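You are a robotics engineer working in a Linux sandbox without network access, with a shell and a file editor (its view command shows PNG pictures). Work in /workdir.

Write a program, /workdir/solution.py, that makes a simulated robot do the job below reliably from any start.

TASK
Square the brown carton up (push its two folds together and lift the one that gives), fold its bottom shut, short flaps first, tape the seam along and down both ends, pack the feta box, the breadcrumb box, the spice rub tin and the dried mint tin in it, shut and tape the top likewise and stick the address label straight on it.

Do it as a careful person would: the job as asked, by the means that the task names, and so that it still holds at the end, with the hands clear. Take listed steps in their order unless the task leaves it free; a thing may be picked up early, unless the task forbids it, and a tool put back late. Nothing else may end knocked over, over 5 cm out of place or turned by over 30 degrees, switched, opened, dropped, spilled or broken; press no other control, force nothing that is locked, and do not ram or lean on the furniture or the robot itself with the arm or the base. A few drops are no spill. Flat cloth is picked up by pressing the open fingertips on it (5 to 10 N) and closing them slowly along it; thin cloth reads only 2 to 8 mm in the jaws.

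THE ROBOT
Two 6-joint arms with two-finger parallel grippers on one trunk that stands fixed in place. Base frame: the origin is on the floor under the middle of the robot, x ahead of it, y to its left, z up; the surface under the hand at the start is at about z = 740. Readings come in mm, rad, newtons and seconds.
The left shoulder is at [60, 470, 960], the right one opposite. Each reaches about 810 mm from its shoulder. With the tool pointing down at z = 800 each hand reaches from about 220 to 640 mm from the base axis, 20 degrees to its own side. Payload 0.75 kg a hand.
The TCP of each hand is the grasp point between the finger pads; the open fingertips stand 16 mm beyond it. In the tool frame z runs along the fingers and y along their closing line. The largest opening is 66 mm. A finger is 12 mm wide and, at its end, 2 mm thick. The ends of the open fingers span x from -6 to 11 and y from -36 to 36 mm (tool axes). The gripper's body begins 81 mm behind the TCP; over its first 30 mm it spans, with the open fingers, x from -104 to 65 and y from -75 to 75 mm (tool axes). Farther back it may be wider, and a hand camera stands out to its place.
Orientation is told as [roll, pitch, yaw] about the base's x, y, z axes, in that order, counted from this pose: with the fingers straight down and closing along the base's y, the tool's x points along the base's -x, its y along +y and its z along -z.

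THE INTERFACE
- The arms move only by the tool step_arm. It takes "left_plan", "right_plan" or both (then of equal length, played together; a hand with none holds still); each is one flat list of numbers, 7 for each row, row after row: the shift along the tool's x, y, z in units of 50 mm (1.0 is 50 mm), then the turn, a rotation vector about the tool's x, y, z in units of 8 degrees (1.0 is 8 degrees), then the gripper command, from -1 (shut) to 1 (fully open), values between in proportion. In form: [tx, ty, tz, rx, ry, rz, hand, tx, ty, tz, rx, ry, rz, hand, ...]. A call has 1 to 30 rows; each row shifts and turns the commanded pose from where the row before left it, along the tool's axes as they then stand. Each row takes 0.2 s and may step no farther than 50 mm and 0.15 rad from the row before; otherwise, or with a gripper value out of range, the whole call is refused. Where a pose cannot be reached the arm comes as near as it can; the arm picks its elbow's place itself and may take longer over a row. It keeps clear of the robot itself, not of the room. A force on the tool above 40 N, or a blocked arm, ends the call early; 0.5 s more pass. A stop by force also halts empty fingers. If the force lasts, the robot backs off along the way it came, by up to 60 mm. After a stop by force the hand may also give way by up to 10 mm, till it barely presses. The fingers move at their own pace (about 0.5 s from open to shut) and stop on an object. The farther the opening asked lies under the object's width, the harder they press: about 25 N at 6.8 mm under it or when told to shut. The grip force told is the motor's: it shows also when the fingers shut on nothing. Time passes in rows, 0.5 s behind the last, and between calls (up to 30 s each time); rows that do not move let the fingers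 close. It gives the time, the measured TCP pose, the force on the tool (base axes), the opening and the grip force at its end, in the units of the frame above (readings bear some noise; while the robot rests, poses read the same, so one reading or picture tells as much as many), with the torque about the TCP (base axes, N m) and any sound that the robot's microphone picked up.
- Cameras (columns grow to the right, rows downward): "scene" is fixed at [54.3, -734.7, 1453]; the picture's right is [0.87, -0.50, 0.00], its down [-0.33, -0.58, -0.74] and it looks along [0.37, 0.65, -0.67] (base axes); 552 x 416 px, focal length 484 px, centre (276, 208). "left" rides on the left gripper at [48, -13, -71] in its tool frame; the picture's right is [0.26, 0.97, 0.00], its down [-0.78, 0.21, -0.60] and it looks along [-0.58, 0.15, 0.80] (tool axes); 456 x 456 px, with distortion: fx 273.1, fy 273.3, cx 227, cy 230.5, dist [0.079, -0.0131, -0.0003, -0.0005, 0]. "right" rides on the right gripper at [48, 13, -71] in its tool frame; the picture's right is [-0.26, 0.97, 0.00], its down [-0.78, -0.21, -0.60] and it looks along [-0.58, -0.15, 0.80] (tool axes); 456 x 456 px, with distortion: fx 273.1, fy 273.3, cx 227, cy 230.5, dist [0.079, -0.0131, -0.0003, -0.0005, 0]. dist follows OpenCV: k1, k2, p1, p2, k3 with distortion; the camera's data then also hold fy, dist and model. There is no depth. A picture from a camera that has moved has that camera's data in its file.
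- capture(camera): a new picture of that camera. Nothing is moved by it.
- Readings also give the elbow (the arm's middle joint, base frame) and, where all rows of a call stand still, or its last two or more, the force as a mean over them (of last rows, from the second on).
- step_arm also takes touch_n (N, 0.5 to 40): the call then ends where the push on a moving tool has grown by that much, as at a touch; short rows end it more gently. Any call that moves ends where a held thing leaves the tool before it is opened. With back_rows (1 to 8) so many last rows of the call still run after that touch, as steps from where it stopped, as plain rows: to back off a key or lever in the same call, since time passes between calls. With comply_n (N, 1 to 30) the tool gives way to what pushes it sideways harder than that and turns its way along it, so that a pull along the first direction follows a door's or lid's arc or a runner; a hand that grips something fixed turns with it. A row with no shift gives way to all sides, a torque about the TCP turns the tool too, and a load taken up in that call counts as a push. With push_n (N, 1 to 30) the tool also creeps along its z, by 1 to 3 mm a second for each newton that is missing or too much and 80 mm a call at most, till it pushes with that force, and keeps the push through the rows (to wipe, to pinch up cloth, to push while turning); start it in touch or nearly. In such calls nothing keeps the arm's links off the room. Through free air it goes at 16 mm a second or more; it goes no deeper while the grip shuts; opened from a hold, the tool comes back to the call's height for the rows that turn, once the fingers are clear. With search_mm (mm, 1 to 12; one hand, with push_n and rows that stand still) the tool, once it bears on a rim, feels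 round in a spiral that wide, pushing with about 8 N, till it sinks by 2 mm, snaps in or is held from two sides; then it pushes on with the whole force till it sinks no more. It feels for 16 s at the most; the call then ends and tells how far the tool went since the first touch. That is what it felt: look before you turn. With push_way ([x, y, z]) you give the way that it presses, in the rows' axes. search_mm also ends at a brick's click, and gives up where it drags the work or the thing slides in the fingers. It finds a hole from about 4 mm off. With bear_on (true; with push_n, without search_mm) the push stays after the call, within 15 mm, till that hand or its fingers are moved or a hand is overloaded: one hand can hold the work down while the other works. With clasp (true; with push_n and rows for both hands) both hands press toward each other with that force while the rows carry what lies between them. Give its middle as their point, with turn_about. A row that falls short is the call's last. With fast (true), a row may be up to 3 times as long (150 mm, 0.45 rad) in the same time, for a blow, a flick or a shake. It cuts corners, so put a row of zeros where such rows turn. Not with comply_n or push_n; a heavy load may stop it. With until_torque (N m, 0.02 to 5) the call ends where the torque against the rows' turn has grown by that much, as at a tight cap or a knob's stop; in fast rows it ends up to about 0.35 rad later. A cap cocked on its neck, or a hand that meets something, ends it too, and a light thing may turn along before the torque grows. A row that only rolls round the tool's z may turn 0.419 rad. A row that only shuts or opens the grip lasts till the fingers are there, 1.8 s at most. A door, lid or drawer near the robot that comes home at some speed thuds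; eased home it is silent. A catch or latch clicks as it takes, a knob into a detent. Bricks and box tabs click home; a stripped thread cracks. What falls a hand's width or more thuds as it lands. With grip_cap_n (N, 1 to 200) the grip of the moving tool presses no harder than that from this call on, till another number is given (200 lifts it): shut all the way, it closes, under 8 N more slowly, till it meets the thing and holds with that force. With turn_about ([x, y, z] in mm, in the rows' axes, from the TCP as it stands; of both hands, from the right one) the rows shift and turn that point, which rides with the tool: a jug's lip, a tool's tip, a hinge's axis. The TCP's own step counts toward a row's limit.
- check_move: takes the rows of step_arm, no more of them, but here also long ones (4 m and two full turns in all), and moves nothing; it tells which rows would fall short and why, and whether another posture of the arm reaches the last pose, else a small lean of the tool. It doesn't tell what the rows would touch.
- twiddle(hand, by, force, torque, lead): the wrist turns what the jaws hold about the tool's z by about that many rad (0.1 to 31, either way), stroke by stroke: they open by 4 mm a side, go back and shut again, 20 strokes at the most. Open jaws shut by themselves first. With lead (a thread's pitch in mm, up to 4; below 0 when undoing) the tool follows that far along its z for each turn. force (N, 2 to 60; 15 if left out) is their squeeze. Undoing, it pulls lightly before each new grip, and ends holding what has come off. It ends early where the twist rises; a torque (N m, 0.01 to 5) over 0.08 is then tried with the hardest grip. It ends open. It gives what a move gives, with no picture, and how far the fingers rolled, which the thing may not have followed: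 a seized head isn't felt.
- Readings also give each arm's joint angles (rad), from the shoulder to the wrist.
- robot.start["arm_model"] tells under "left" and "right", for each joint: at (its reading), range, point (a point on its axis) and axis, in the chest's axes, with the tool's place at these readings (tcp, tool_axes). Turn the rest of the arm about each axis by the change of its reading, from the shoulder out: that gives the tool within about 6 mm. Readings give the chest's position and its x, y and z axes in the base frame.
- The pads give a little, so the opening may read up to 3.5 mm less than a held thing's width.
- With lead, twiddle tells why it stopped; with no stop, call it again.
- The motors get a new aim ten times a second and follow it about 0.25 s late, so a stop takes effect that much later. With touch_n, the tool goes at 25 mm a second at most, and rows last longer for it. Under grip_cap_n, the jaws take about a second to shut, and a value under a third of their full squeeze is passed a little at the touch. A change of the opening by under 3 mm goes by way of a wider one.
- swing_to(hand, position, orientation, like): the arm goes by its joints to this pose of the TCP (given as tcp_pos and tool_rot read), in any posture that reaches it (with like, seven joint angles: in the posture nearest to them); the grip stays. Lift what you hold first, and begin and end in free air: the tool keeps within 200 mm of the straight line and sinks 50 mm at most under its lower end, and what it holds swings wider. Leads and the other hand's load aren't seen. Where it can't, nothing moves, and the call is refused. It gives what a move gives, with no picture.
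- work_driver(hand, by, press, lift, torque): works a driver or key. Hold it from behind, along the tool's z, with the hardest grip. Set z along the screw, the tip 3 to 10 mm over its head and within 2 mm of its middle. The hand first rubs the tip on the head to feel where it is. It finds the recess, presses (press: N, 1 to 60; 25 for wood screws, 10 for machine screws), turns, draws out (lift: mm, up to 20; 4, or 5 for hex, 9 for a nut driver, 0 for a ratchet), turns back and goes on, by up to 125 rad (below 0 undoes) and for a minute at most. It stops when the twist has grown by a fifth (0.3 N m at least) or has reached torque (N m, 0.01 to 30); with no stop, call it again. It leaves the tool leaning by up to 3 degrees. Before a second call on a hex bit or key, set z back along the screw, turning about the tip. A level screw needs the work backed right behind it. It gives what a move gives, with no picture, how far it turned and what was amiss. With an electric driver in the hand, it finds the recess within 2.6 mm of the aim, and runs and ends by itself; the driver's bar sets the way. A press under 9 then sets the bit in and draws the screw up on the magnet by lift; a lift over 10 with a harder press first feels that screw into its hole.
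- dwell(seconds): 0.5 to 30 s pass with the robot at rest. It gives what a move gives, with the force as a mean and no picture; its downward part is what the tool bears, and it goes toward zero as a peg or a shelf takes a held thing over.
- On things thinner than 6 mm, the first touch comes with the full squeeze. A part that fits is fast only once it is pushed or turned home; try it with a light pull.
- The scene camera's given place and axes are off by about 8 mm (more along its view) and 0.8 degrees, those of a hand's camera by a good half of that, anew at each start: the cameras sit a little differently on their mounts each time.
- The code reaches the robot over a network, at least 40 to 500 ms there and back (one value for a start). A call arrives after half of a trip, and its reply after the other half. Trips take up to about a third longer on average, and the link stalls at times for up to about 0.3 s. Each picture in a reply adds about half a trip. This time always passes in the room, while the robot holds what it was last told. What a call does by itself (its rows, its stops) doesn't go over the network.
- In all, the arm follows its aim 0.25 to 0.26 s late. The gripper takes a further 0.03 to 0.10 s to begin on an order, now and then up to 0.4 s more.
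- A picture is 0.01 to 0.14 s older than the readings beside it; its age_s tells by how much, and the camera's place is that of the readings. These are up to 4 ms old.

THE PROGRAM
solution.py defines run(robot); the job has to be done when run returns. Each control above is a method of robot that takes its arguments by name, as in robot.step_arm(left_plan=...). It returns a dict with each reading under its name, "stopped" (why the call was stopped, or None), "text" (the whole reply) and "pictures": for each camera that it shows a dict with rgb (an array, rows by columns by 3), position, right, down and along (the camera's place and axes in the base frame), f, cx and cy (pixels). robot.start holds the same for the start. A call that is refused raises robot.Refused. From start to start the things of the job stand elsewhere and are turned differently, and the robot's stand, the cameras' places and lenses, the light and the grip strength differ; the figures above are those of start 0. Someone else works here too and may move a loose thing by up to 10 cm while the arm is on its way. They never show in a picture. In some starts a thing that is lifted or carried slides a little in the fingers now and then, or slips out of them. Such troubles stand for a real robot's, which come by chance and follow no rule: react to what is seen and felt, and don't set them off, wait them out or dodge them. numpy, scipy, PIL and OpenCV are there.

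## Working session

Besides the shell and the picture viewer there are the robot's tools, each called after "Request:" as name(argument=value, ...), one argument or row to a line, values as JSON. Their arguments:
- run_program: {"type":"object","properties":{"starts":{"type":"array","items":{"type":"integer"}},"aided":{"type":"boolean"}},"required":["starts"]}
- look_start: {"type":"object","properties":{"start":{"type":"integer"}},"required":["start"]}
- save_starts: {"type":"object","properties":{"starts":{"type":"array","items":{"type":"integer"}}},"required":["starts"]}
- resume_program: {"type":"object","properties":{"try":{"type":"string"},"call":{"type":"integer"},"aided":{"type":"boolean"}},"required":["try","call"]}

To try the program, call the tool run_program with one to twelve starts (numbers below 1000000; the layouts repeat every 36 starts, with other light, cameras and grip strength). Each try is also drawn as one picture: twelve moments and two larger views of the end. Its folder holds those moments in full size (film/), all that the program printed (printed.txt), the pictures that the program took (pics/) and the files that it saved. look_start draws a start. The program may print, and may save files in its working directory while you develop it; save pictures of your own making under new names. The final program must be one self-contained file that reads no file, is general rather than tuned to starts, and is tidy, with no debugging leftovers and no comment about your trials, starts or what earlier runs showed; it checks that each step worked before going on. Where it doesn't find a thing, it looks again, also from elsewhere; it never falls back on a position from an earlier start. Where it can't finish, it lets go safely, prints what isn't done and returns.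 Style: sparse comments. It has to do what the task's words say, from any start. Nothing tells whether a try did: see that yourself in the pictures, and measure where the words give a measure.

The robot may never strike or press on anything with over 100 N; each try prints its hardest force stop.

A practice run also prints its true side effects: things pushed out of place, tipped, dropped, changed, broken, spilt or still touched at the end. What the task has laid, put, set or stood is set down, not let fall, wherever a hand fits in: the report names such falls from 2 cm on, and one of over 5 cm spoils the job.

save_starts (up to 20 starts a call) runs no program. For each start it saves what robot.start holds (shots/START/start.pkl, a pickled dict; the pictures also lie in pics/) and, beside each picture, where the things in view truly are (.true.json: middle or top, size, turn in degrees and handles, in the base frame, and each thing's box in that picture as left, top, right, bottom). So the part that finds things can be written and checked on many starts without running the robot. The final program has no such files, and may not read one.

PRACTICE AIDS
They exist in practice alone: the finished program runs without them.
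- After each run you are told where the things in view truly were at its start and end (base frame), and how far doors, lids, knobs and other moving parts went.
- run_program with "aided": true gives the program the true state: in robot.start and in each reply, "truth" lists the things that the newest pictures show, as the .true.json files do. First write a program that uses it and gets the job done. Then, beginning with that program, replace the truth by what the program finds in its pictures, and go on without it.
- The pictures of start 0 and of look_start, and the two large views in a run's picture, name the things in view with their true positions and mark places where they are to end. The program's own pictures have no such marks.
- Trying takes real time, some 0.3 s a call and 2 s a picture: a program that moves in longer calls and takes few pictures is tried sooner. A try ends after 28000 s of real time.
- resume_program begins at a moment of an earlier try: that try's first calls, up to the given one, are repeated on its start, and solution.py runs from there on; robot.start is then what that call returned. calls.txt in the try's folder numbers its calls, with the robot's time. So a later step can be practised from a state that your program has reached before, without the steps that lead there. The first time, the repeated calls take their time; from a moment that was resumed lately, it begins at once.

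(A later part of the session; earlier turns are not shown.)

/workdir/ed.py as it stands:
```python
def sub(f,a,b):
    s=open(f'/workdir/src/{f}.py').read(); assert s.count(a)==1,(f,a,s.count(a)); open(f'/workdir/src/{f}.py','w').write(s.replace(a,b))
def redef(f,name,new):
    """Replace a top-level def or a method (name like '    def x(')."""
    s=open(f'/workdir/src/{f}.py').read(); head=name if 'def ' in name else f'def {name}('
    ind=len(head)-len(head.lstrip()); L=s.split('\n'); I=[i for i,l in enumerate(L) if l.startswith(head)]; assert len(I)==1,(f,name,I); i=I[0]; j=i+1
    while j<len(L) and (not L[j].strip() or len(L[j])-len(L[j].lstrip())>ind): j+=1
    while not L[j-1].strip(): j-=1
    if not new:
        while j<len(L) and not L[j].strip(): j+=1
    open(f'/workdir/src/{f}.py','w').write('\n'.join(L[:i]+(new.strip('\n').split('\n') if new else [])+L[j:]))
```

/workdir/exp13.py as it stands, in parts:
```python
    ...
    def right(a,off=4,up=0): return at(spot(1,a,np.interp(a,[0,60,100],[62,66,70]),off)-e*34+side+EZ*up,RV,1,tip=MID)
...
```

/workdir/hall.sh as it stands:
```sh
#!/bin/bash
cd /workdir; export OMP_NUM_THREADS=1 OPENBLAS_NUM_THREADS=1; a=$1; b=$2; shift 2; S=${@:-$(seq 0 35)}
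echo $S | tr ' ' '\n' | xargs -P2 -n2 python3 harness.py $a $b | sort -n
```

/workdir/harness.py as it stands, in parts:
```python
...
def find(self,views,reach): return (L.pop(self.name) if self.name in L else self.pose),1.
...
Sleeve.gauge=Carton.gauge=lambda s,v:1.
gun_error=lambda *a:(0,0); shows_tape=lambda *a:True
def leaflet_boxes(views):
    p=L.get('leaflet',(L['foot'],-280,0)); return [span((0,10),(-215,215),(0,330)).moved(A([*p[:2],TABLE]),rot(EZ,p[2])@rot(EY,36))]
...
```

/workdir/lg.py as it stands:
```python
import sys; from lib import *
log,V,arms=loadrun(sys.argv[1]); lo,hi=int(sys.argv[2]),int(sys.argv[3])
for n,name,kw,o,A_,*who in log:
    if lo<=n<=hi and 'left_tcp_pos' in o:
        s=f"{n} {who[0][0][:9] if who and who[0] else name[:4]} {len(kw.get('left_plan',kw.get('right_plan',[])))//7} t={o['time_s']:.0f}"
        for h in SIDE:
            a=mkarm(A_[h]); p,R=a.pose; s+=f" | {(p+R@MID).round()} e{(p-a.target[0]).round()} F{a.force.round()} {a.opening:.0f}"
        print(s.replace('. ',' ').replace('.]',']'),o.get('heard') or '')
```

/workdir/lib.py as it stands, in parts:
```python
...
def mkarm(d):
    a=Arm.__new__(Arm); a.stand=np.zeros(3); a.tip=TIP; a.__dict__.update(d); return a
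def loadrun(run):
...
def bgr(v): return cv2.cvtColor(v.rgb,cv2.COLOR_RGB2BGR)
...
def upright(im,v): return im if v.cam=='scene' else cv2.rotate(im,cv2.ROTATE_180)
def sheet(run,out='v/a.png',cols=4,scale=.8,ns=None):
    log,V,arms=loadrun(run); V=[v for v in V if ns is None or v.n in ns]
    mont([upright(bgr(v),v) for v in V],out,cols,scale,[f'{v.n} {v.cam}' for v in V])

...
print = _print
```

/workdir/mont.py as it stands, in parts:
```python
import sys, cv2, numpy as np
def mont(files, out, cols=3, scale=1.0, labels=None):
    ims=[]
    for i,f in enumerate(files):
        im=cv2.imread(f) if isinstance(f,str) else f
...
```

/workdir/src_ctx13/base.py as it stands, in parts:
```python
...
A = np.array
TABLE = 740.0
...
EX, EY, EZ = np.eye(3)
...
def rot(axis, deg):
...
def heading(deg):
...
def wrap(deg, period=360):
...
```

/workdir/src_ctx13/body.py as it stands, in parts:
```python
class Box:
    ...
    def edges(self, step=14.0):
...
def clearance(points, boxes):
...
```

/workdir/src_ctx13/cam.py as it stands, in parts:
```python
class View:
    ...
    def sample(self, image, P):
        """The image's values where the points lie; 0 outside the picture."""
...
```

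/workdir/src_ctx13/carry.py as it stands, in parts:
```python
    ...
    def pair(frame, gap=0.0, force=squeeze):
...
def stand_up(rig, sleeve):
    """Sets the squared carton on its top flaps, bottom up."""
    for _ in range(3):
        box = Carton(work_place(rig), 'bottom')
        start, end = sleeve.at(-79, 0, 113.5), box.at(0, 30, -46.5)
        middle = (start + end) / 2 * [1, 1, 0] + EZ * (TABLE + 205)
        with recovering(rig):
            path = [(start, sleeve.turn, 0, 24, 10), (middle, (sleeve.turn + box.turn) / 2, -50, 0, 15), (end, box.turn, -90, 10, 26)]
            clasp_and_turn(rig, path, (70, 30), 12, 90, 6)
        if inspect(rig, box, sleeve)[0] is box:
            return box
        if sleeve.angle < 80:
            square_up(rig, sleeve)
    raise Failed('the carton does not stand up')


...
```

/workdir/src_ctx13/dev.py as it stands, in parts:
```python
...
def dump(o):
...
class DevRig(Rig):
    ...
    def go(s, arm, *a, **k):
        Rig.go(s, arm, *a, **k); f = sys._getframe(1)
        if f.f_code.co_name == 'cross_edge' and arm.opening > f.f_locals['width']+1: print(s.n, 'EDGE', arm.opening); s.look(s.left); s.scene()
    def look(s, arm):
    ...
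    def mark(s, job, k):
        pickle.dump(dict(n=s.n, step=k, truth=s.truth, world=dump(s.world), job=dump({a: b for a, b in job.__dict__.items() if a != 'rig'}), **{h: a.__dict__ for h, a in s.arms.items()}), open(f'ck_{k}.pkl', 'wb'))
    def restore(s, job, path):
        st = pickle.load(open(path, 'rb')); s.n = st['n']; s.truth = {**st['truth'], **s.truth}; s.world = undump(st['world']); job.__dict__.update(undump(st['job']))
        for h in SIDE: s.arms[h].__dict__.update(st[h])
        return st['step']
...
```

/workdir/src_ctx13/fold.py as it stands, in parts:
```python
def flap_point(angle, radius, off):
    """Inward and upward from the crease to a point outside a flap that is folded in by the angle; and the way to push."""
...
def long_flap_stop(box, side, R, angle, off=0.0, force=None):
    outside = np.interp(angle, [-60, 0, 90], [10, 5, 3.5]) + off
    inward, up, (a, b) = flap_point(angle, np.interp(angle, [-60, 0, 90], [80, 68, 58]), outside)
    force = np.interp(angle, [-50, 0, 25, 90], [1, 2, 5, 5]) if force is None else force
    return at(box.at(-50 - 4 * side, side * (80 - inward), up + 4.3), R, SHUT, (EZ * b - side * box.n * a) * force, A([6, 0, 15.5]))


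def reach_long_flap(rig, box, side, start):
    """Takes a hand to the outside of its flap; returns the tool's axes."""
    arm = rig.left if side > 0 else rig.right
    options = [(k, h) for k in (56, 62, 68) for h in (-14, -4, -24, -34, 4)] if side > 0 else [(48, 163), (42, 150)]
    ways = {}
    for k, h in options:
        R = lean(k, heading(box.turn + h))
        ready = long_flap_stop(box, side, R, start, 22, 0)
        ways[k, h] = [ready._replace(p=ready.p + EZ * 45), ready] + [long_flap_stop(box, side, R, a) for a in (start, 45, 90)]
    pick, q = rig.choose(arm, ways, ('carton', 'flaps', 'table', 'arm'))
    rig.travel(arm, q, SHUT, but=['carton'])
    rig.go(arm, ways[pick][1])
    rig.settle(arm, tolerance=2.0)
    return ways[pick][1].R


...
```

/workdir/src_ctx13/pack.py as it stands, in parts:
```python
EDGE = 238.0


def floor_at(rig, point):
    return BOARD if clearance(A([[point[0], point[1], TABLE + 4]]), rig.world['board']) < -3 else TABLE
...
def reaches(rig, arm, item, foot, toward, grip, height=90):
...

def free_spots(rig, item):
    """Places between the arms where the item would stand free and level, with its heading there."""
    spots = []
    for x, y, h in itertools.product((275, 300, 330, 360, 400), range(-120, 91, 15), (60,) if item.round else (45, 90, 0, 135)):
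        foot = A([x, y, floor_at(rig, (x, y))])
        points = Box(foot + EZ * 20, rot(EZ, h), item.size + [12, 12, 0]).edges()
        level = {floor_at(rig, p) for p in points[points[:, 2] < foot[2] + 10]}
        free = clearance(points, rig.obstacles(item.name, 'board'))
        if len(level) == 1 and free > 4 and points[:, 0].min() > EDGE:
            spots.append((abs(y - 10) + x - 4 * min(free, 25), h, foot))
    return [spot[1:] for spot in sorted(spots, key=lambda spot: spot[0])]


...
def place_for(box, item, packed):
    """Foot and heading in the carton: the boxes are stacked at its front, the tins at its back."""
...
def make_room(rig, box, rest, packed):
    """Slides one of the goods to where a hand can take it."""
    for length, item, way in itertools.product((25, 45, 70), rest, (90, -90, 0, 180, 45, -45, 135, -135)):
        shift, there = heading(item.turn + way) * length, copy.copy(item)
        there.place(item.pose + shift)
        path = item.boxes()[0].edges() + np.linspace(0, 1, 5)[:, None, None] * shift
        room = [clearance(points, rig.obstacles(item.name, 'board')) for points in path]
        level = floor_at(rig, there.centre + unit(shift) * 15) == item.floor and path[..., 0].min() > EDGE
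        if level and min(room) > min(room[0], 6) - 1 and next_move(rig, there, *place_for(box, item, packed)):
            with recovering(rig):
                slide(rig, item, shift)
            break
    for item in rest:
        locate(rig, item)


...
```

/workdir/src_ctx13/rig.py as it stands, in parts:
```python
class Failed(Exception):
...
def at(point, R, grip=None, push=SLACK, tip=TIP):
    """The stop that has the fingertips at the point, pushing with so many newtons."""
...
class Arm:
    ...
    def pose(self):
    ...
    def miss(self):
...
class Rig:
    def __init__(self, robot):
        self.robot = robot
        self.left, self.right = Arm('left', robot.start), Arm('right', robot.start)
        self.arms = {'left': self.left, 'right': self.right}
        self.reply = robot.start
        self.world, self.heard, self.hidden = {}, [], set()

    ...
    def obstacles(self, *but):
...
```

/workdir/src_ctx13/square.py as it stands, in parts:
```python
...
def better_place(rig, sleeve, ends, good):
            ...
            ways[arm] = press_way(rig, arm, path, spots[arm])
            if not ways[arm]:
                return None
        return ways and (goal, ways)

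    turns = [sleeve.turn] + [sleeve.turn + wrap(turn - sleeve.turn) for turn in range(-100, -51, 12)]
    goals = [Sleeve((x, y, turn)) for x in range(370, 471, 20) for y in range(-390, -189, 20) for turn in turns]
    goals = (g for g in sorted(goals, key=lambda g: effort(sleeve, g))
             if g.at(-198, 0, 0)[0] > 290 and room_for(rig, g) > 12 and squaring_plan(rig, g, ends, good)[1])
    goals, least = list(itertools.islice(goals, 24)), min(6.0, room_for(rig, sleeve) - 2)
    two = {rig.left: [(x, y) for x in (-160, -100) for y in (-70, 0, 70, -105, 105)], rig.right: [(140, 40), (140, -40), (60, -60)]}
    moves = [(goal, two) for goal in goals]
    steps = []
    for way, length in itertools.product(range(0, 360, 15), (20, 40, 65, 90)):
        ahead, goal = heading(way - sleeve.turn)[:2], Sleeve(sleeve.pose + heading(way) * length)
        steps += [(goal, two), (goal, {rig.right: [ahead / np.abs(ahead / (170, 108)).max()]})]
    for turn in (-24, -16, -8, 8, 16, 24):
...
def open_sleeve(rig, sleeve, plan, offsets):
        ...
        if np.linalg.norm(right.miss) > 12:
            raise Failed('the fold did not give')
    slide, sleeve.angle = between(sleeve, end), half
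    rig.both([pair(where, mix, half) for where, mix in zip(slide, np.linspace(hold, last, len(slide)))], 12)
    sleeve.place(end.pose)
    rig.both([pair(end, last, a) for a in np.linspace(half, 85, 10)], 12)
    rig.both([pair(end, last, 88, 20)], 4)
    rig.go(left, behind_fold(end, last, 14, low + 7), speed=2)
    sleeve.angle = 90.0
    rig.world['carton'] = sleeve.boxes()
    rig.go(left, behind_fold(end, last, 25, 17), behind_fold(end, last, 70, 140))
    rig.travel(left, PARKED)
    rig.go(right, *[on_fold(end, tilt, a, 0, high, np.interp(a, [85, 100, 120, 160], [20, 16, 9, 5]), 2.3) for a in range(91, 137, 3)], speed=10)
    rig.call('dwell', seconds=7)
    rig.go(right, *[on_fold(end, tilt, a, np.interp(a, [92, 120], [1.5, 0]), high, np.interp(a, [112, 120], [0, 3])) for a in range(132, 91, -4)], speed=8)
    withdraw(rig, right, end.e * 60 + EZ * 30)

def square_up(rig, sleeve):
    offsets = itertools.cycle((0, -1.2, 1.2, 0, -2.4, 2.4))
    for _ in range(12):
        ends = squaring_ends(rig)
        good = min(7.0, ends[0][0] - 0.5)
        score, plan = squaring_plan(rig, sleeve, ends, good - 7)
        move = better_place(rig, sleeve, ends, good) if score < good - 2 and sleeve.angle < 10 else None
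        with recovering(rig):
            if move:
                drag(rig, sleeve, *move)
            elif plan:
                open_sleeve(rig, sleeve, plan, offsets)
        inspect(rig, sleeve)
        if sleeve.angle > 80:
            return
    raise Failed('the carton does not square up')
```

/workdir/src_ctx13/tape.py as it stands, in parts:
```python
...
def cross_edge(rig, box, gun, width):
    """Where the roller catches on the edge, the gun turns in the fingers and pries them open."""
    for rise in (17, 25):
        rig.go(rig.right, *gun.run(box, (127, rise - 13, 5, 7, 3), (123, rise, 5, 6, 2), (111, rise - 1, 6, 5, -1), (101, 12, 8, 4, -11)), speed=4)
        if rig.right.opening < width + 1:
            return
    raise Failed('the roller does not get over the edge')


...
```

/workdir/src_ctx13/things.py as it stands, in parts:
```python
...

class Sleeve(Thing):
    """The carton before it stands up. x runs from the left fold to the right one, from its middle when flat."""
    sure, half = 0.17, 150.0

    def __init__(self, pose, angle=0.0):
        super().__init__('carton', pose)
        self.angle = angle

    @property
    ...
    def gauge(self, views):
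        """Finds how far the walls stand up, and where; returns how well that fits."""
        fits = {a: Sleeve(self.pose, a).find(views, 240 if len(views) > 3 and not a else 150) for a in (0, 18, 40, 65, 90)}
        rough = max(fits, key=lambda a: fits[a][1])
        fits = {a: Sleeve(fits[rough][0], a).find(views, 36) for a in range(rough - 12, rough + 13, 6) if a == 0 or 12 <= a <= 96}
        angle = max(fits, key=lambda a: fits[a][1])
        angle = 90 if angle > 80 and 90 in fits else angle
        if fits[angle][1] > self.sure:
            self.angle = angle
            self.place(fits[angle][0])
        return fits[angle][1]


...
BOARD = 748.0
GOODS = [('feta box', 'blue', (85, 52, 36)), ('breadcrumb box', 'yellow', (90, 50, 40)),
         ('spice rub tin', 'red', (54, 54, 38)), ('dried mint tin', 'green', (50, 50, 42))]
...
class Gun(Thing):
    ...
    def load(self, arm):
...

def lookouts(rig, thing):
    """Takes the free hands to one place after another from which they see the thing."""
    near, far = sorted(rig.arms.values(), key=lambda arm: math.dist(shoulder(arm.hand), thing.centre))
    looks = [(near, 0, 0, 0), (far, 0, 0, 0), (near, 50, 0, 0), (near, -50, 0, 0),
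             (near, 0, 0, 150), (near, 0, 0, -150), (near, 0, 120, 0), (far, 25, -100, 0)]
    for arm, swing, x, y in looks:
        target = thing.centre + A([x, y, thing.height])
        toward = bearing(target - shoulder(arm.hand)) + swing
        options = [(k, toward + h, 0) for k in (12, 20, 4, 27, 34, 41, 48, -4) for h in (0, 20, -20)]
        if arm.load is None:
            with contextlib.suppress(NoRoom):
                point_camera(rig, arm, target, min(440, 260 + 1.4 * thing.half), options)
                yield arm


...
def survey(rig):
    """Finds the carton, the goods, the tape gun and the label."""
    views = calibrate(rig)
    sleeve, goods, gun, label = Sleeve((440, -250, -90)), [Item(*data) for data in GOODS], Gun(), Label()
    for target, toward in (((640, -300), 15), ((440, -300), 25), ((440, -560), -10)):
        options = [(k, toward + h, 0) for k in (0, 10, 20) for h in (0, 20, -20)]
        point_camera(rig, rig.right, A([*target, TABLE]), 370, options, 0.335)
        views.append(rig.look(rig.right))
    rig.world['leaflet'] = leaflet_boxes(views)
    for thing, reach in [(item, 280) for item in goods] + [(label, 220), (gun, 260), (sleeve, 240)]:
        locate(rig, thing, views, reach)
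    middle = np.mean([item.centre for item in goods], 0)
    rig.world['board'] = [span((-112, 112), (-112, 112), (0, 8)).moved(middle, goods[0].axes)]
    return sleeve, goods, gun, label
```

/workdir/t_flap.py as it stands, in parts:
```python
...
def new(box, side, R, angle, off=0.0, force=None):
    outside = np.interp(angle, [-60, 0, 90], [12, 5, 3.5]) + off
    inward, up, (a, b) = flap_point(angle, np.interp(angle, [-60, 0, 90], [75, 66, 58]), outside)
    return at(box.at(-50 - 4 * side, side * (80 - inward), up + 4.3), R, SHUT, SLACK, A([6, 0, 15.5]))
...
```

```bash
cd /workdir; python3 - <<'E'
from ed import *
sub('things','''        fits = {a: Sleeve(self.pose, a).find(views, 240 if len(views) > 3 and not a else 150) for a in (0, 18, 40, 65, 90)}
        rough = max(fits, key=lambda a: fits[a][1])
        fits = {a: Sleeve(fits[rough][0], a).find(views, 36) for a in range(rough - 12, rough + 13, 6) if a == 0 or 12 <= a <= 96}
        angle = max(fits, key=lambda a: fits[a][1])
        angle = 90 if angle > 80 and 90 in fits else angle
''','''        fits = {a: Sleeve(self.pose, a).find(views, 240 if len(views) > 3 and not a else 150) for a in (0, 18, 40, 64, SQUARE)}
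        rough = max(fits, key=lambda a: fits[a][1])
        angles = [a for a in range(rough - 12, rough + 13, 6) if a in (0, SQUARE) or 12 <= a <= 70]
        fits = {a: Sleeve(fits[rough][0], a).find(views, 36) for a in angles}
        angle = max(fits, key=lambda a: fits[a][1])
''')
sub('things','class Sleeve(Thing):','SQUARE = 91\n\n\nclass Sleeve(Thing):')
sub('square','sleeve.angle = 90.0','sleeve.angle = SQUARE')
sub('square','''        if sleeve.angle > 80:
            return''','''        if sleeve.angle == SQUARE:
            return''')
sub('carry','if sleeve.angle < 80:','if sleeve.angle < SQUARE:')
sub('square',"if g.at(-198, 0, 0)[0] > 290 and","if g.at(-198, 0, 0)[0] > max(290, rig.edge + 20) and")
sub('things','def lookouts(rig, thing):','''def table_edge(views):
    """The x at which the wood begins."""
    xs, ys = np.arange(180, 350, 2.0), np.arange(-480, 240, 8.0)
    points = np.dstack([*np.meshgrid(xs, ys), np.full((len(ys), len(xs)), TABLE)])
    rise = seen = 0
    for view in views:
        hue, sat, val = cv2.split(cv2.cvtColor(view.rgb, cv2.COLOR_RGB2HSV))
        wood = view.sample(1.0 + ((hue > 8) & (hue < 24) & (sat > 85) & (val > 90)), points)
        shown = np.minimum(wood[:, 6:], wood[:, :-6]) > 0.5
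        rise, seen = rise + ((wood[:, 6:] - wood[:, :-6]) * shown).sum(0), seen + shown.sum(0)
    score = np.convolve(rise / (seen + 40), np.ones(5) / 5, 'same')
    return xs[3 + score.argmax()] if score.max() > 0.15 else xs[-1]


def lookouts(rig, thing):''')
sub('things',"    rig.world['leaflet'] = leaflet_boxes(views)\n","    rig.edge, rig.world['leaflet'] = table_edge(views), leaflet_boxes(views)\n")
sub('rig',"self.world, self.heard, self.hidden = {}, [], set()","self.world, self.edge, self.heard, self.hidden = {}, None, [], set()")
sub('pack','EDGE = 238.0\n\n\n','')
sub('pack','''itertools.product((275, 300, 330, 360, 400), range''','''itertools.product(max(275, rig.edge + 30) + A([0, 25, 55, 85, 125]), range''')
sub('pack',"if len(level) == 1 and free > 4 and points[:, 0].min() > EDGE:","if len(level) == 1 and free > 4 and points[:, 0].min() > rig.edge - 6:")
sub('pack',"== item.floor and path[..., 0].min() > EDGE","== item.floor and path[-1, :, 0].min() > rig.edge")
sub('fold','''    outside = np.interp(angle, [-60, 0, 90], [10, 5, 3.5]) + off
    inward, up, (a, b) = flap_point(angle, np.interp(angle, [-60, 0, 90], [80, 68, 58]), outside)''','''    outside = np.interp(angle, [-60, 0, 90], [12, 5, 3.5]) + off
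    inward, up, (a, b) = flap_point(angle, np.interp(angle, [-60, 0, 90], [75.5 - side, 66, 58]), outside)''')
sub('fold','else [(48, 163), (42, 150)]','else [(45, 158), (48, 163), (42, 150)]')
sub('fold','ready = long_flap_stop(box, side, R, start, 22, 0)','ready = long_flap_stop(box, side, R, start, 24, 0)')
sub('dev',"pickle.dump(dict(n=s.n, step=k,","pickle.dump(dict(n=s.n, step=k, edge=s.edge,")
sub('dev',"s.n = st['n'];","s.n = st['n']; s.edge = st.get('edge', 284.);")
E
sed -i 's/^gun_error=lambda/table_edge=lambda v: float(os.environ.get("EDGE",0)) or (284. if s in (13,17,30) else 232.)\ngun_error=lambda/' harness.py
python3 lg.py 068_start81 176 192; python3 -c "
from lib import *
sheet('068_start81',ns=list(range(170,190)),cols=3,scale=1.2)"; time ./hall.sh 6 8 13 17 30 0 1 7 11 21
```

```text
176 aim_gun 1 t=407 | [ 351 -174  925] e[-1  3 -4] F[ 0 -1 25] 66 | [ 513 -337 1145] e[1 0 2] F[ 0 -1 -8] 22 
178 aim_gun 2 t=408 | [ 351 -174  925] e[-1  3 -4] F[-1 -1 27] 66 | [ 509 -342 1142] e[ 1 -1 -1] F[ -7  -2 -10] 22 
180 start_tap 8 t=411 | [ 351 -174  925] e[-1  3 -4] F[-0 -0 26] 66 | [ 508 -338 1044] e[ 0 -0 -4] F[-0 -2  1] 22 
181 start_tap 1 t=412 | [ 351 -174  925] e[-1  3 -4] F[-0 -0 26] 66 | [ 508 -335 1047] e[ 0  2 -1] F[ 2 -1 -9] 22 
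182 start_tap 7 t=414 | [ 351 -174  925] e[-1  3 -4] F[-1 -0 26] 66 | [ 489 -318 1042] e[-4  2 -5] F[13 -3 -2] 22 
183 start_tap 7 t=417 | [ 351 -174  925] e[-1  3 -4] F[-0  0 26] 66 | [ 490 -316 1088] e[-4  5  1] F[  5  -4 -10] 22 rip
184 cross_edg 17 t=421 | [ 351 -174  925] e[-1  3 -4] F[-0  1 26] 66 | [ 467 -302 1105] e[ -1 -10  -5] F[ 7 -7  1] 23 rip, rip, rip
187 cross_edg 23 t=427 | [ 351 -174  925] e[-1  3 -4] F[-0  0 26] 66 | [ 461 -288 1122] e[-7  3 11] F[ 7 -1 19] 22 rip
188 draw_tape 9 t=430 | [ 351 -174  925] e[-1  3 -4] F[-1  1 26] 66 | [ 413 -234 1121] e[-4 -2 11] F[ 6  1 18] 22 rip, rip
189 pin_aside 7 t=432 | [ 351 -178  960] e[-1 -1  0] F[-0  1 -5] 66 | [ 412 -234 1122] e[-6 -2 11] F[ 5  0 17] 22 
190 pin_aside 14 t=435 | [ 391 -136  956] e[0 1 1] F[-9 12 -0] 0 | [ 412 -234 1121] e[-6 -2 11] F[ 4 -0 18] 22 
191 pin_aside 4 t=437 | [ 390 -136  926] e[-1  1 -4] F[ 6 -7 24] 0 | [ 411 -234 1121] e[-6 -2 11] F[ 3  0 16] 22 
192 draw_tape 18 t=441 | [ 390 -136  926] e[-1  1 -4] F[ 3 -4 25] 0 | [ 318 -118 1115] e[ 1 -1  6] F[ 0 -6  8] 23 rip, rip, rip
0 ok t=825 p=53 cpu=11 set_down:r=2 set_down:r=2
1 ok t=816 p=53 cpu=8 set_down:r=2
7 ok t=817 p=53 cpu=7 set_down:r=2
11 ok t=829 p=55 cpu=13 set_down:r=4
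13 ok t=822 p=53 cpu=7 set_down:r=2
17 ok t=839 p=55 cpu=10 set_down:r=2
21 ok t=825 p=53 cpu=8 set_down:r=2
30 FAILED the feta box is out of reach t=705 p=65 cpu=174 slide:l:dried =0
real	3m6.432s
user	3m58.273s
sys	0m0.209s
```

View /workdir/v/a.png

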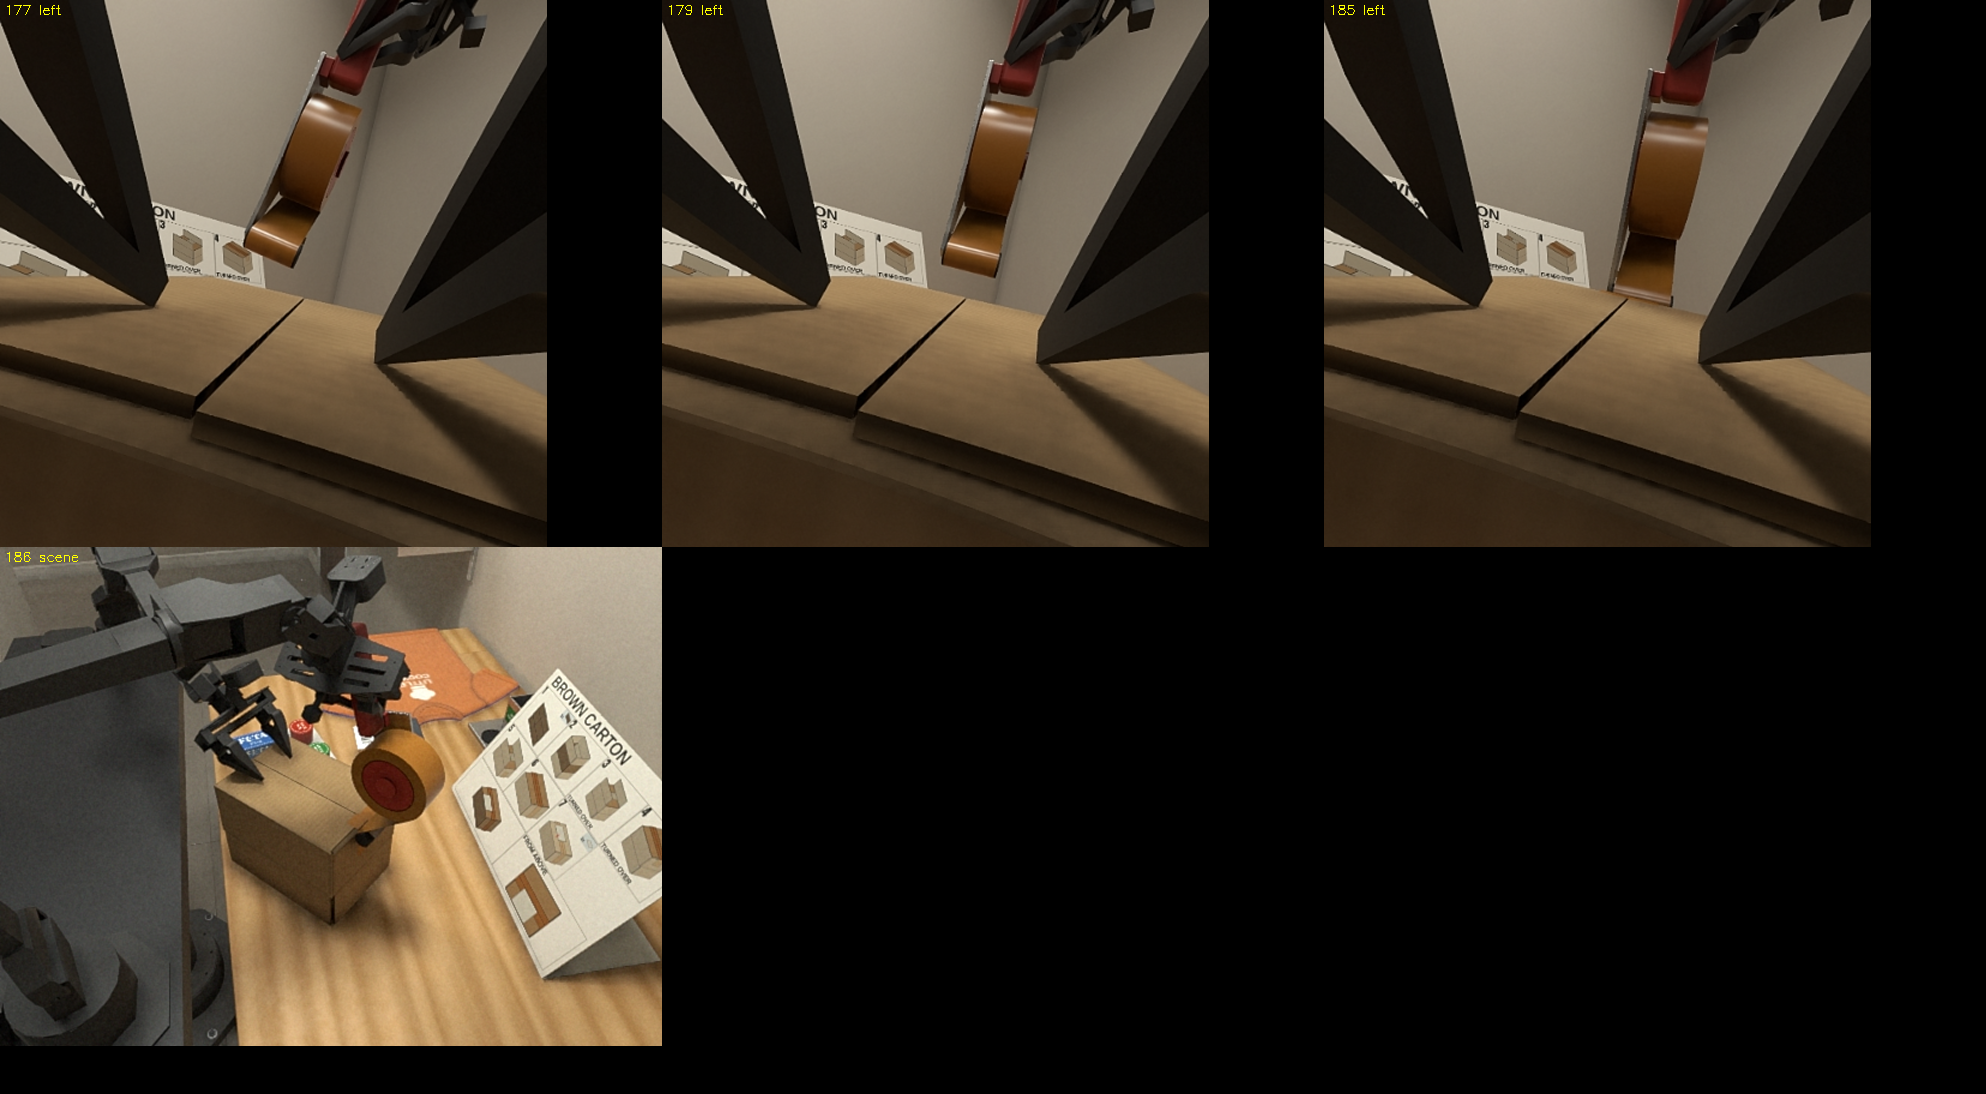

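```bash
cd /workdir; python3 - <<'E'
from lib import *
import glob
out=[]
for d in sorted(glob.glob('runs/06[78]*')):
    if not os.path.exists(d+'/log.pkl'): continue
    log=pickle.load(open(d+'/log.pkl','rb'))['log']; s=d[5:]
    for i,e in enumerate(log):
        if e[5]==['cross_edge'] and e[1]=='step_arm':
            a=mkarm(e[4]['right']); w=[x for x in log[:i] if x[5]==['aim_gun']][-1][4]['right']['opening']
            s+=f' | {a.miss[2]:.0f} {a.opening-w:.1f} Fz{a.force[2]:.0f}'
    print(s)
E
cat > x_spots.py <<'E'
_pa=pack_all
def pack_all(rig,box,goods):
    print(box.pose,[(g.name,g.pose.round()) for g in goods],rig.world['board'][0].centre,file=sys.stderr)
    item=goods[0]; left,right=rig.left,rig.right
    foot,toward=place_for(box,item,[])
    options=[(k, d) for d in (0, 12, 20, 26) for k in (0, 8, 15)]
    rated = [(reaches(rig, right, item, foot, toward, grip, 60), grip) for grip in options]
    grips = [grip for score, grip in sorted(rated, key=lambda pair: -min(pair[0], 11)) if score > max(rated)[0] - 4 or score > 8]
    print(grips,file=sys.stderr)
    for h,spot in free_spots(rig,item)[:40]:
        print(h,spot,[round(reaches(rig,right,item,spot,e,grips[0])) for e in (h,h+180)],[[round(reaches(rig,left,item,spot,e,(k,0),70)) for e in (h,h+180)] for k in (0,15,-15)],file=sys.stderr)
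    raise Failed('x')
E
X=x_spots.py python3 harness.py 6 7 30
```

```text
067_start72 | 2 0.2 Fz14
067_start78 | 6 0.0 Fz14 | 0 0.0 Fz10
067_start91 | -1 0.0 Fz12 | -4 0.0 Fz8
068_start72 | 4 0.2 Fz14 | 1 0.2 Fz11
068_start73 | -1 0.0 Fz8 | -4 0.0 Fz6
068_start76 | -1 0.0 Fz12 | -2 0.0 Fz9
068_start77 | 0 0.0 Fz12 | -1 0.0 Fz10
068_start80 | -2 0.0 Fz10 | -5 0.0 Fz8
068_start81 | -5 1.1 Fz1 | 11 0.0 Fz19 | 5 0.0 Fz15
068_start84 | -2 0.0 Fz8 | -4 0.0 Fz7
068_start85 | -1 0.0 Fz11
068_start89 | 2 0.0 Fz10
068_start92 | 5 0.0 Fz16 | -3 0.0 Fz9
30 FAILED x t=508 p=29 cpu=8[ 394. -215.  -52.] [('feta box', array([483.,  80.,   6.])), ('breadcrumb box', array([473., 176.,   6.])), ('spice rub tin', array([374.,  69., -84.])), ('dried mint tin', array([364., 164., -84.]))] [423.5  122.25 744.  ]
[(0, 26), (0, 20)]
0 [339. -30. 740.] [-2, 3] [[-2, -2], [-1, -3], [-3, -1]]
0 [369. -30. 740.] [-2, -1] [[-2, -2], [-1, -99], [-99, -2]]
0 [399. -30. 740.] [-2, -2] [[-99, -99], [-2, -99], [-99, -2]]
135 [439. -45. 740.] [-2, -2] [[-99, -99], [-99, -2], [-2, -99]]
0 [439. -30. 740.] [-99, -2] [[-99, -99], [-2, -99], [-99, -2]]
135 [439. -60. 740.] [-2, -2] [[-99, -99], [-99, -99], [-99, -99]]
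45 [439. -45. 740.] [-3, -99] [[-99, -99], [-99, -99], [-99, -99]]
90 [439.  75. 748.] [-99, -99] [[-5, -4], [-5, -4], [-5, -4]]
90 [439.  90. 748.] [-99, -99] [[-3, -3], [-3, -3], [-3, -2]]
```

```bash
cd /workdir; python3 - <<'E'
from ed import *
redef('pack','free_spots','''def free_spots(rig, item):
    """Places between the arms where the item would stand free and level, with its heading there."""
    spots, xs = [], max(275, rig.edge + 30) + A([0, 25, 50, 85, 125])
    for x, y, h in itertools.product(xs, range(-120, 91, 15), (60,) if item.round else (45, 90, 0, 135)):
        foot = A([x, y, floor_at(rig, (x, y))])
        points = Box(foot + EZ * 20, rot(EZ, h), item.size + [12, 12, 0]).edges()
        base = [foot + heading(a) * 24 for a in range(0, 360, 45)] if foot[2] == BOARD else points[points[:, 2] < foot[2] + 10]
        free = clearance(points, rig.obstacles(item.name, 'board'))
        if free > 4 and all(floor_at(rig, p) == foot[2] for p in base):
            spots.append((abs(y - 10) + x - 4 * min(free, 25) + max(0, rig.edge - points[:, 0].min()) * 3, h, foot))
    return [spot[1:] for spot in sorted(spots, key=lambda spot: spot[0])]
''')
sub('tape','if rig.right.opening < width + 1:','if rig.right.opening < width + 0.7:')
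sub('dev',"f.f_locals['width']+1:","f.f_locals['width']+.7:")
E
cat > x_spots.py <<'E'
_sd=set_down
def set_down(rig,arm,item,foot,toward,grip,*a):
    if arm is rig.left: rig.notes.append(f'{item.name[:4]}>{foot.round().astype(int)}{toward:.0f}')
    _sd(rig,arm,item,foot,toward,grip,*a)
E
time X=x_spots.py ./hall.sh 6 7 30 13 17 0 2 7
```

```text
0 ok t=734 p=49 cpu=11 feta>[275 -60 740]135 spic>[325  15 748]60 set_down:r=2 drie>[275 -45 740]60 set_down:r=2
2 ok t=705 p=49 cpu=11 brea>[275  15 748]90 spic>[275  15 748]60 set_down:r=2 drie>[275  15 748]60
7 ok t=713 p=49 cpu=6 feta>[275  15 740]90 brea>[275  15 740]90 spic>[275  15 740]60 set_down:r=2 drie>[275  15 740]60
13 ok t=718 p=49 cpu=7 feta>[314  15 740]90 brea>[314   0 740]90 spic>[339  15 740]60 set_down:r=2 drie>[339  15 740]60
17 ok t=735 p=51 cpu=9 feta>[314   0 740]90 brea>[314   0 740]90 spic>[339  15 740]60 set_down:r=2 drie>[339  15 740]60
30 ok t=731 p=49 cpu=10 feta>[314 -30 740]0 brea>[314 -30 740]135 set_down:r=-1 drie>[364  45 748]60
real	0m35.140s
user	0m54.186s
sys	0m0.193s
```

```bash
cd /workdir; python3 - <<'E'
from lib import *
import json
LAY=pickle.load(open('lay0.pkl','rb'))
for s in range(36):
    T={}
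    for c in ('scene','left','right'):
        d=json.load(open(f'shots/{s}/pics/000_{c}.true.json'))
        for t in (d if isinstance(d,list) else d.get('things',d.get('truth',[]))): T[t['name']]=t
    if 'goods board' not in T: print(s,'none'); continue
    b=T['goods board']; L=LAY[s]; m=np.mean([L[g[0]][:2] for g in GOODS],0)
    print(s,b['size'],(m-b['centre'][:2]).round(),round(wrap(L['feta box'][2]-b['yaw'],90)),end=' | ')
E
```

```text
0 [200.0, 210.0, 8.0] [7. 0.] 0 | 1 [200.0, 210.0, 8.0] [1. 7.] 0 | 2 [200.0, 210.0, 8.0] [1. 7.] 0 | 3 [200.0, 210.0, 8.0] [ 0. -7.] 0 | 4 [200.0, 210.0, 8.0] [ 6. -2.] 0 | 5 [200.0, 210.0, 8.0] [6. 0.] 0 | 6 [200.0, 210.0, 8.0] [6. 0.] 0 | 7 [200.0, 210.0, 8.0] [-7.  0.] 0 | 8 [200.0, 210.0, 8.0] [-1. -7.] 0 | 9 [200.0, 210.0, 8.0] [7. 2.] 0 | 10 [200.0, 210.0, 8.0] [-7.  0.] 0 | 11 [200.0, 210.0, 8.0] [ 7. -1.] 0 | 12 [200.0, 210.0, 8.0] [-7.  0.] 0 | 13 [200.0, 210.0, 8.0] [-0.  7.] 0 | 14 [200.0, 210.0, 8.0] [-6. -0.] 0 | 15 [200.0, 210.0, 8.0] [ 7. -0.] 0 | 16 [200.0, 210.0, 8.0] [-0.  7.] 0 | 17 [200.0, 210.0, 8.0] [ 2. -7.] 0 | 18 [200.0, 210.0, 8.0] [ 0. -7.] 0 | 19 [200.0, 210.0, 8.0] [-0.  7.] 0 | 20 [200.0, 210.0, 8.0] [ 1. -7.] 0 | 21 [200.0, 210.0, 8.0] [6. 0.] 0 | 22 [200.0, 210.0, 8.0] [6. 1.] 0 | 23 [200.0, 210.0, 8.0] [ 2. -7.] 0 | 24 [200.0, 210.0, 8.0] [ 6. -1.] 0 | 25 [200.0, 210.0, 8.0] [ 0. -7.] 0 | 26 none
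27 [200.0, 210.0, 8.0] [-7. -1.] 0 | 28 [200.0, 210.0, 8.0] [-1. -7.] 0 | 29 [200.0, 210.0, 8.0] [7. 0.] 0 | 30 [200.0, 210.0, 8.0] [-6. -1.] 0 | 31 [200.0, 210.0, 8.0] [-1. -7.] 0 | 32 [200.0, 210.0, 8.0] [1. 7.] 0 | 33 [200.0, 210.0, 8.0] [0. 7.] 0 | 34 [200.0, 210.0, 8.0] [6. 0.] 0 | 35 none
```

```bash
cd /workdir; sed -i 's/heading(a) \* 24 for a in range(0, 360, 45)/heading(a) * 35 for a in range(0, 360, 45)/' src/pack.py; time X=x_spots.py ./hall.sh 6 7 30 0 2 1
```

```text
0 ok t=734 p=49 cpu=11 feta>[275 -60 740]135 spic>[325  30 748]60 set_down:r=2 drie>[275 -45 740]60 set_down:r=2
1 ok t=711 p=49 cpu=7 feta>[275  15 740]90 brea>[275  15 740]90 spic>[275  15 740]60 set_down:r=2 drie>[275  15 740]60
2 ok t=705 p=49 cpu=11 brea>[275  15 748]90 spic>[275  15 748]60 set_down:r=2 drie>[275  15 748]60
30 ok t=731 p=49 cpu=11 feta>[314 -30 740]0 brea>[314 -30 740]135 set_down:r=-1 drie>[364  45 748]60
real	0m22.470s
user	0m41.365s
sys	0m0.159s
```

```bash
cd /workdir; (./hall.sh 0 10 > h_all.txt 2>&1 &) ; python3 - <<'E'
from lib import *
ims=[];names=[]
for s in (72,73,76,77,80,81,84,92):
    log,V,arms=loadrun(f'068_start{s}')
    who={n:(w[0][0] if w and w[0] else '') for n,name,kw,o,A_,*w in log}
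    E=[v for v in V if who[v.n]=='view_ends'][-2:]; last=[v for v in V if v.cam!='scene'][-1]
    for v in E+[last]: ims.append(upright(bgr(v),v)[150:,50:400]); names.append(f'{s} {v.n}')
mont(ims,'v/a.png',6,.9,names)
E
cat src/label.py; ls runs/068_start72/film; tail -5 runs/068_start72/notes.txt
```

```text
def peeling_way(label, skew, tilt, roll):
    R = lean(tilt, heading(label.turn + skew), roll)
    points = (-30, 25, 32), (-15, -2, 32), (16, -2, 32), (14, 15, 0), (10, 45, 0), (10, 80, 0), (0, 120, 0)
    return [at(label.at(x - 57, 0, label.height + z), R, grip_for(opening), tip=MID) for x, z, opening in points]


def laying_way(box, skew, roll, tilt, off):
    """The far end of the label goes down first; the last three stops let go of it."""
    R = lean(tilt, heading(box.turn + skew), roll)
    arc = [(57 - math.sqrt(97 ** 2 - z * z), z, 0) for z in (52, 40, 28, 16, 6)]
    points = (-24, 110, 0), (-24, 70, 0), *arc, (-41, 8, 10), (-75, 10, 10), (-130, 45, 10)
    return [at(box.at(x, off, LID + z), R, grip_for(opening), tip=MID) for x, z, opening in points]


def label_plan(rig, box, label):
    """How the left hand peels the label off, and how it then lays it on one long flap, beside the seam."""
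    best, rig.world['carton'] = (-2.0, None), box.block(LID - 16)
    for skew, tilt, roll in itertools.product((0, -8, -16, -24, 8, -32), (72, 64), (90, -90)):
        limit = min(10, rig.rate(rig.left, peeling_way(label, skew, tilt, roll), (label.name, 'arm'))[0])
        for laying in itertools.product([skew], [roll], (72, 66), (-36, 36)):
            score = min(limit, rig.rate(rig.left, laying_way(box, *laying), ('arm',))[0]) if limit > best[0] else limit
            best = max(best, (score, ((skew, tilt, roll), laying)), key=lambda pair: pair[0])
    rig.world['carton'] = box.boxes()
    if not best[1]:
        raise NoRoom('the label is out of reach')
    return best[1]


def take_label(rig, label, peeling):
    """Pinches the end that stands out of the feeder."""
    left, way = rig.left, peeling_way(label, *peeling)
    rig.travel(left, rig.choose(left, {0: way}, (label.name, 'arm'))[1], way[0].grip)
    for stop, speed in zip(way[1:3], (15, 8)):
        rig.go(left, stop, speed=speed)
        rig.settle(left)
    rig.fingers(left, 0)
    left.take(label, 0.0, SLACK, span((-40, 40), (-55, 55), (15, 100)).edges(25))
    rig.go(left, *way[3:], speed=6)


def lay_label(rig, box, laying):
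    """The right hand pats the label down while the left lets go, then wipes it flat."""
    left, right, way = rig.left, rig.right, laying_way(box, *laying)

    def over(x, z, opening=42, force=0):
        return at(box.at(x, laying[-1], LID + z), lean(18, -box.e), grip_for(opening), -EZ * force, UNDER)

    def pats(*places):
        return [over(x, z, force=9 * (z == 0)) for x in places for z in (11, 0, 0, 0, 11)]

    def wipe(x):
        return over(0, 15, 0), over(0, 0, 0, 6), over(x, 0, 0, 5), over(x, 15, 0)

    rig.travel(left, rig.choose(left, {0: way})[1], speed=24)
    for stops, speed in ((way[1:2], 12), (way[2:-3], 5)):
        rig.go(left, *stops, speed=speed)
        rig.settle(left, tolerance=1.5)
    left.unload()
    rig.travel(right, rig.choose(right, {0: [over(40, 40), over(48, 0), over(-52, 0)]})[1], grip_for(42))
    rig.settle(right, tolerance=2.0)
    rig.go(right, *pats(12, 30, 48, -2)[:-1], speed=8)
    rig.go(left, way[-3], rest=2)
    rig.go(left, *way[-2:], speed=6)
    rig.travel(left, PARKED, but=['carton'])
    rig.go(right, over(-2, 11), *pats(-19, -36, -52), *wipe(50), *wipe(-52), over(-52, 60, 0), speed=9)


def stick_label(rig, box, label):
    for _ in range(3):
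        with recovering(rig):
            if not rig.left.load:
                centre_up(rig, box)
                rig.travel(rig.right, PARKED)
                locate(rig, label)
                rig.travel(rig.right, PARKED)
                peeling, laying = label_plan(rig, box, label)
                take_label(rig, label, peeling)
            locate(rig, box)
            lay_label(rig, box, laying)
        if not rig.left.load:
            views = inspect(rig, box)[1]
            stuck = Label(box.pose, box.height + LID)
            if stuck.sight(views, 90):
                if abs(stuck.turn - box.turn) > 8:
                    raise Failed('the label is not straight')
                return
    raise Failed('the label is not on the carton')
00_0s.png
01_58s.png
02_109s.png
03_178s.png
04_252s.png
05_375s.png
06_516s.png
07_703s.png
08_824s.png
09_961s.png
10_1098s.png
11_1198s.png
529 see carton 1 0.37 [ 396. -211.  -53.] mv=5 err=0,1,0.1 [90.0, 90.0] [90.0, 90.0] 90 90 90 90
552 see carton 2 0.29 [ 402. -218.  -54.] mv=0 err=-1,1,-0.1 [90.0, 90.0] [90.0, 90.0] 90 90 90 90
552 see address label 2 0.91 [ 372. -240.  -53.] mv=37 err=-2,2,-0.1
D9@553/1190s
553 back_off
```

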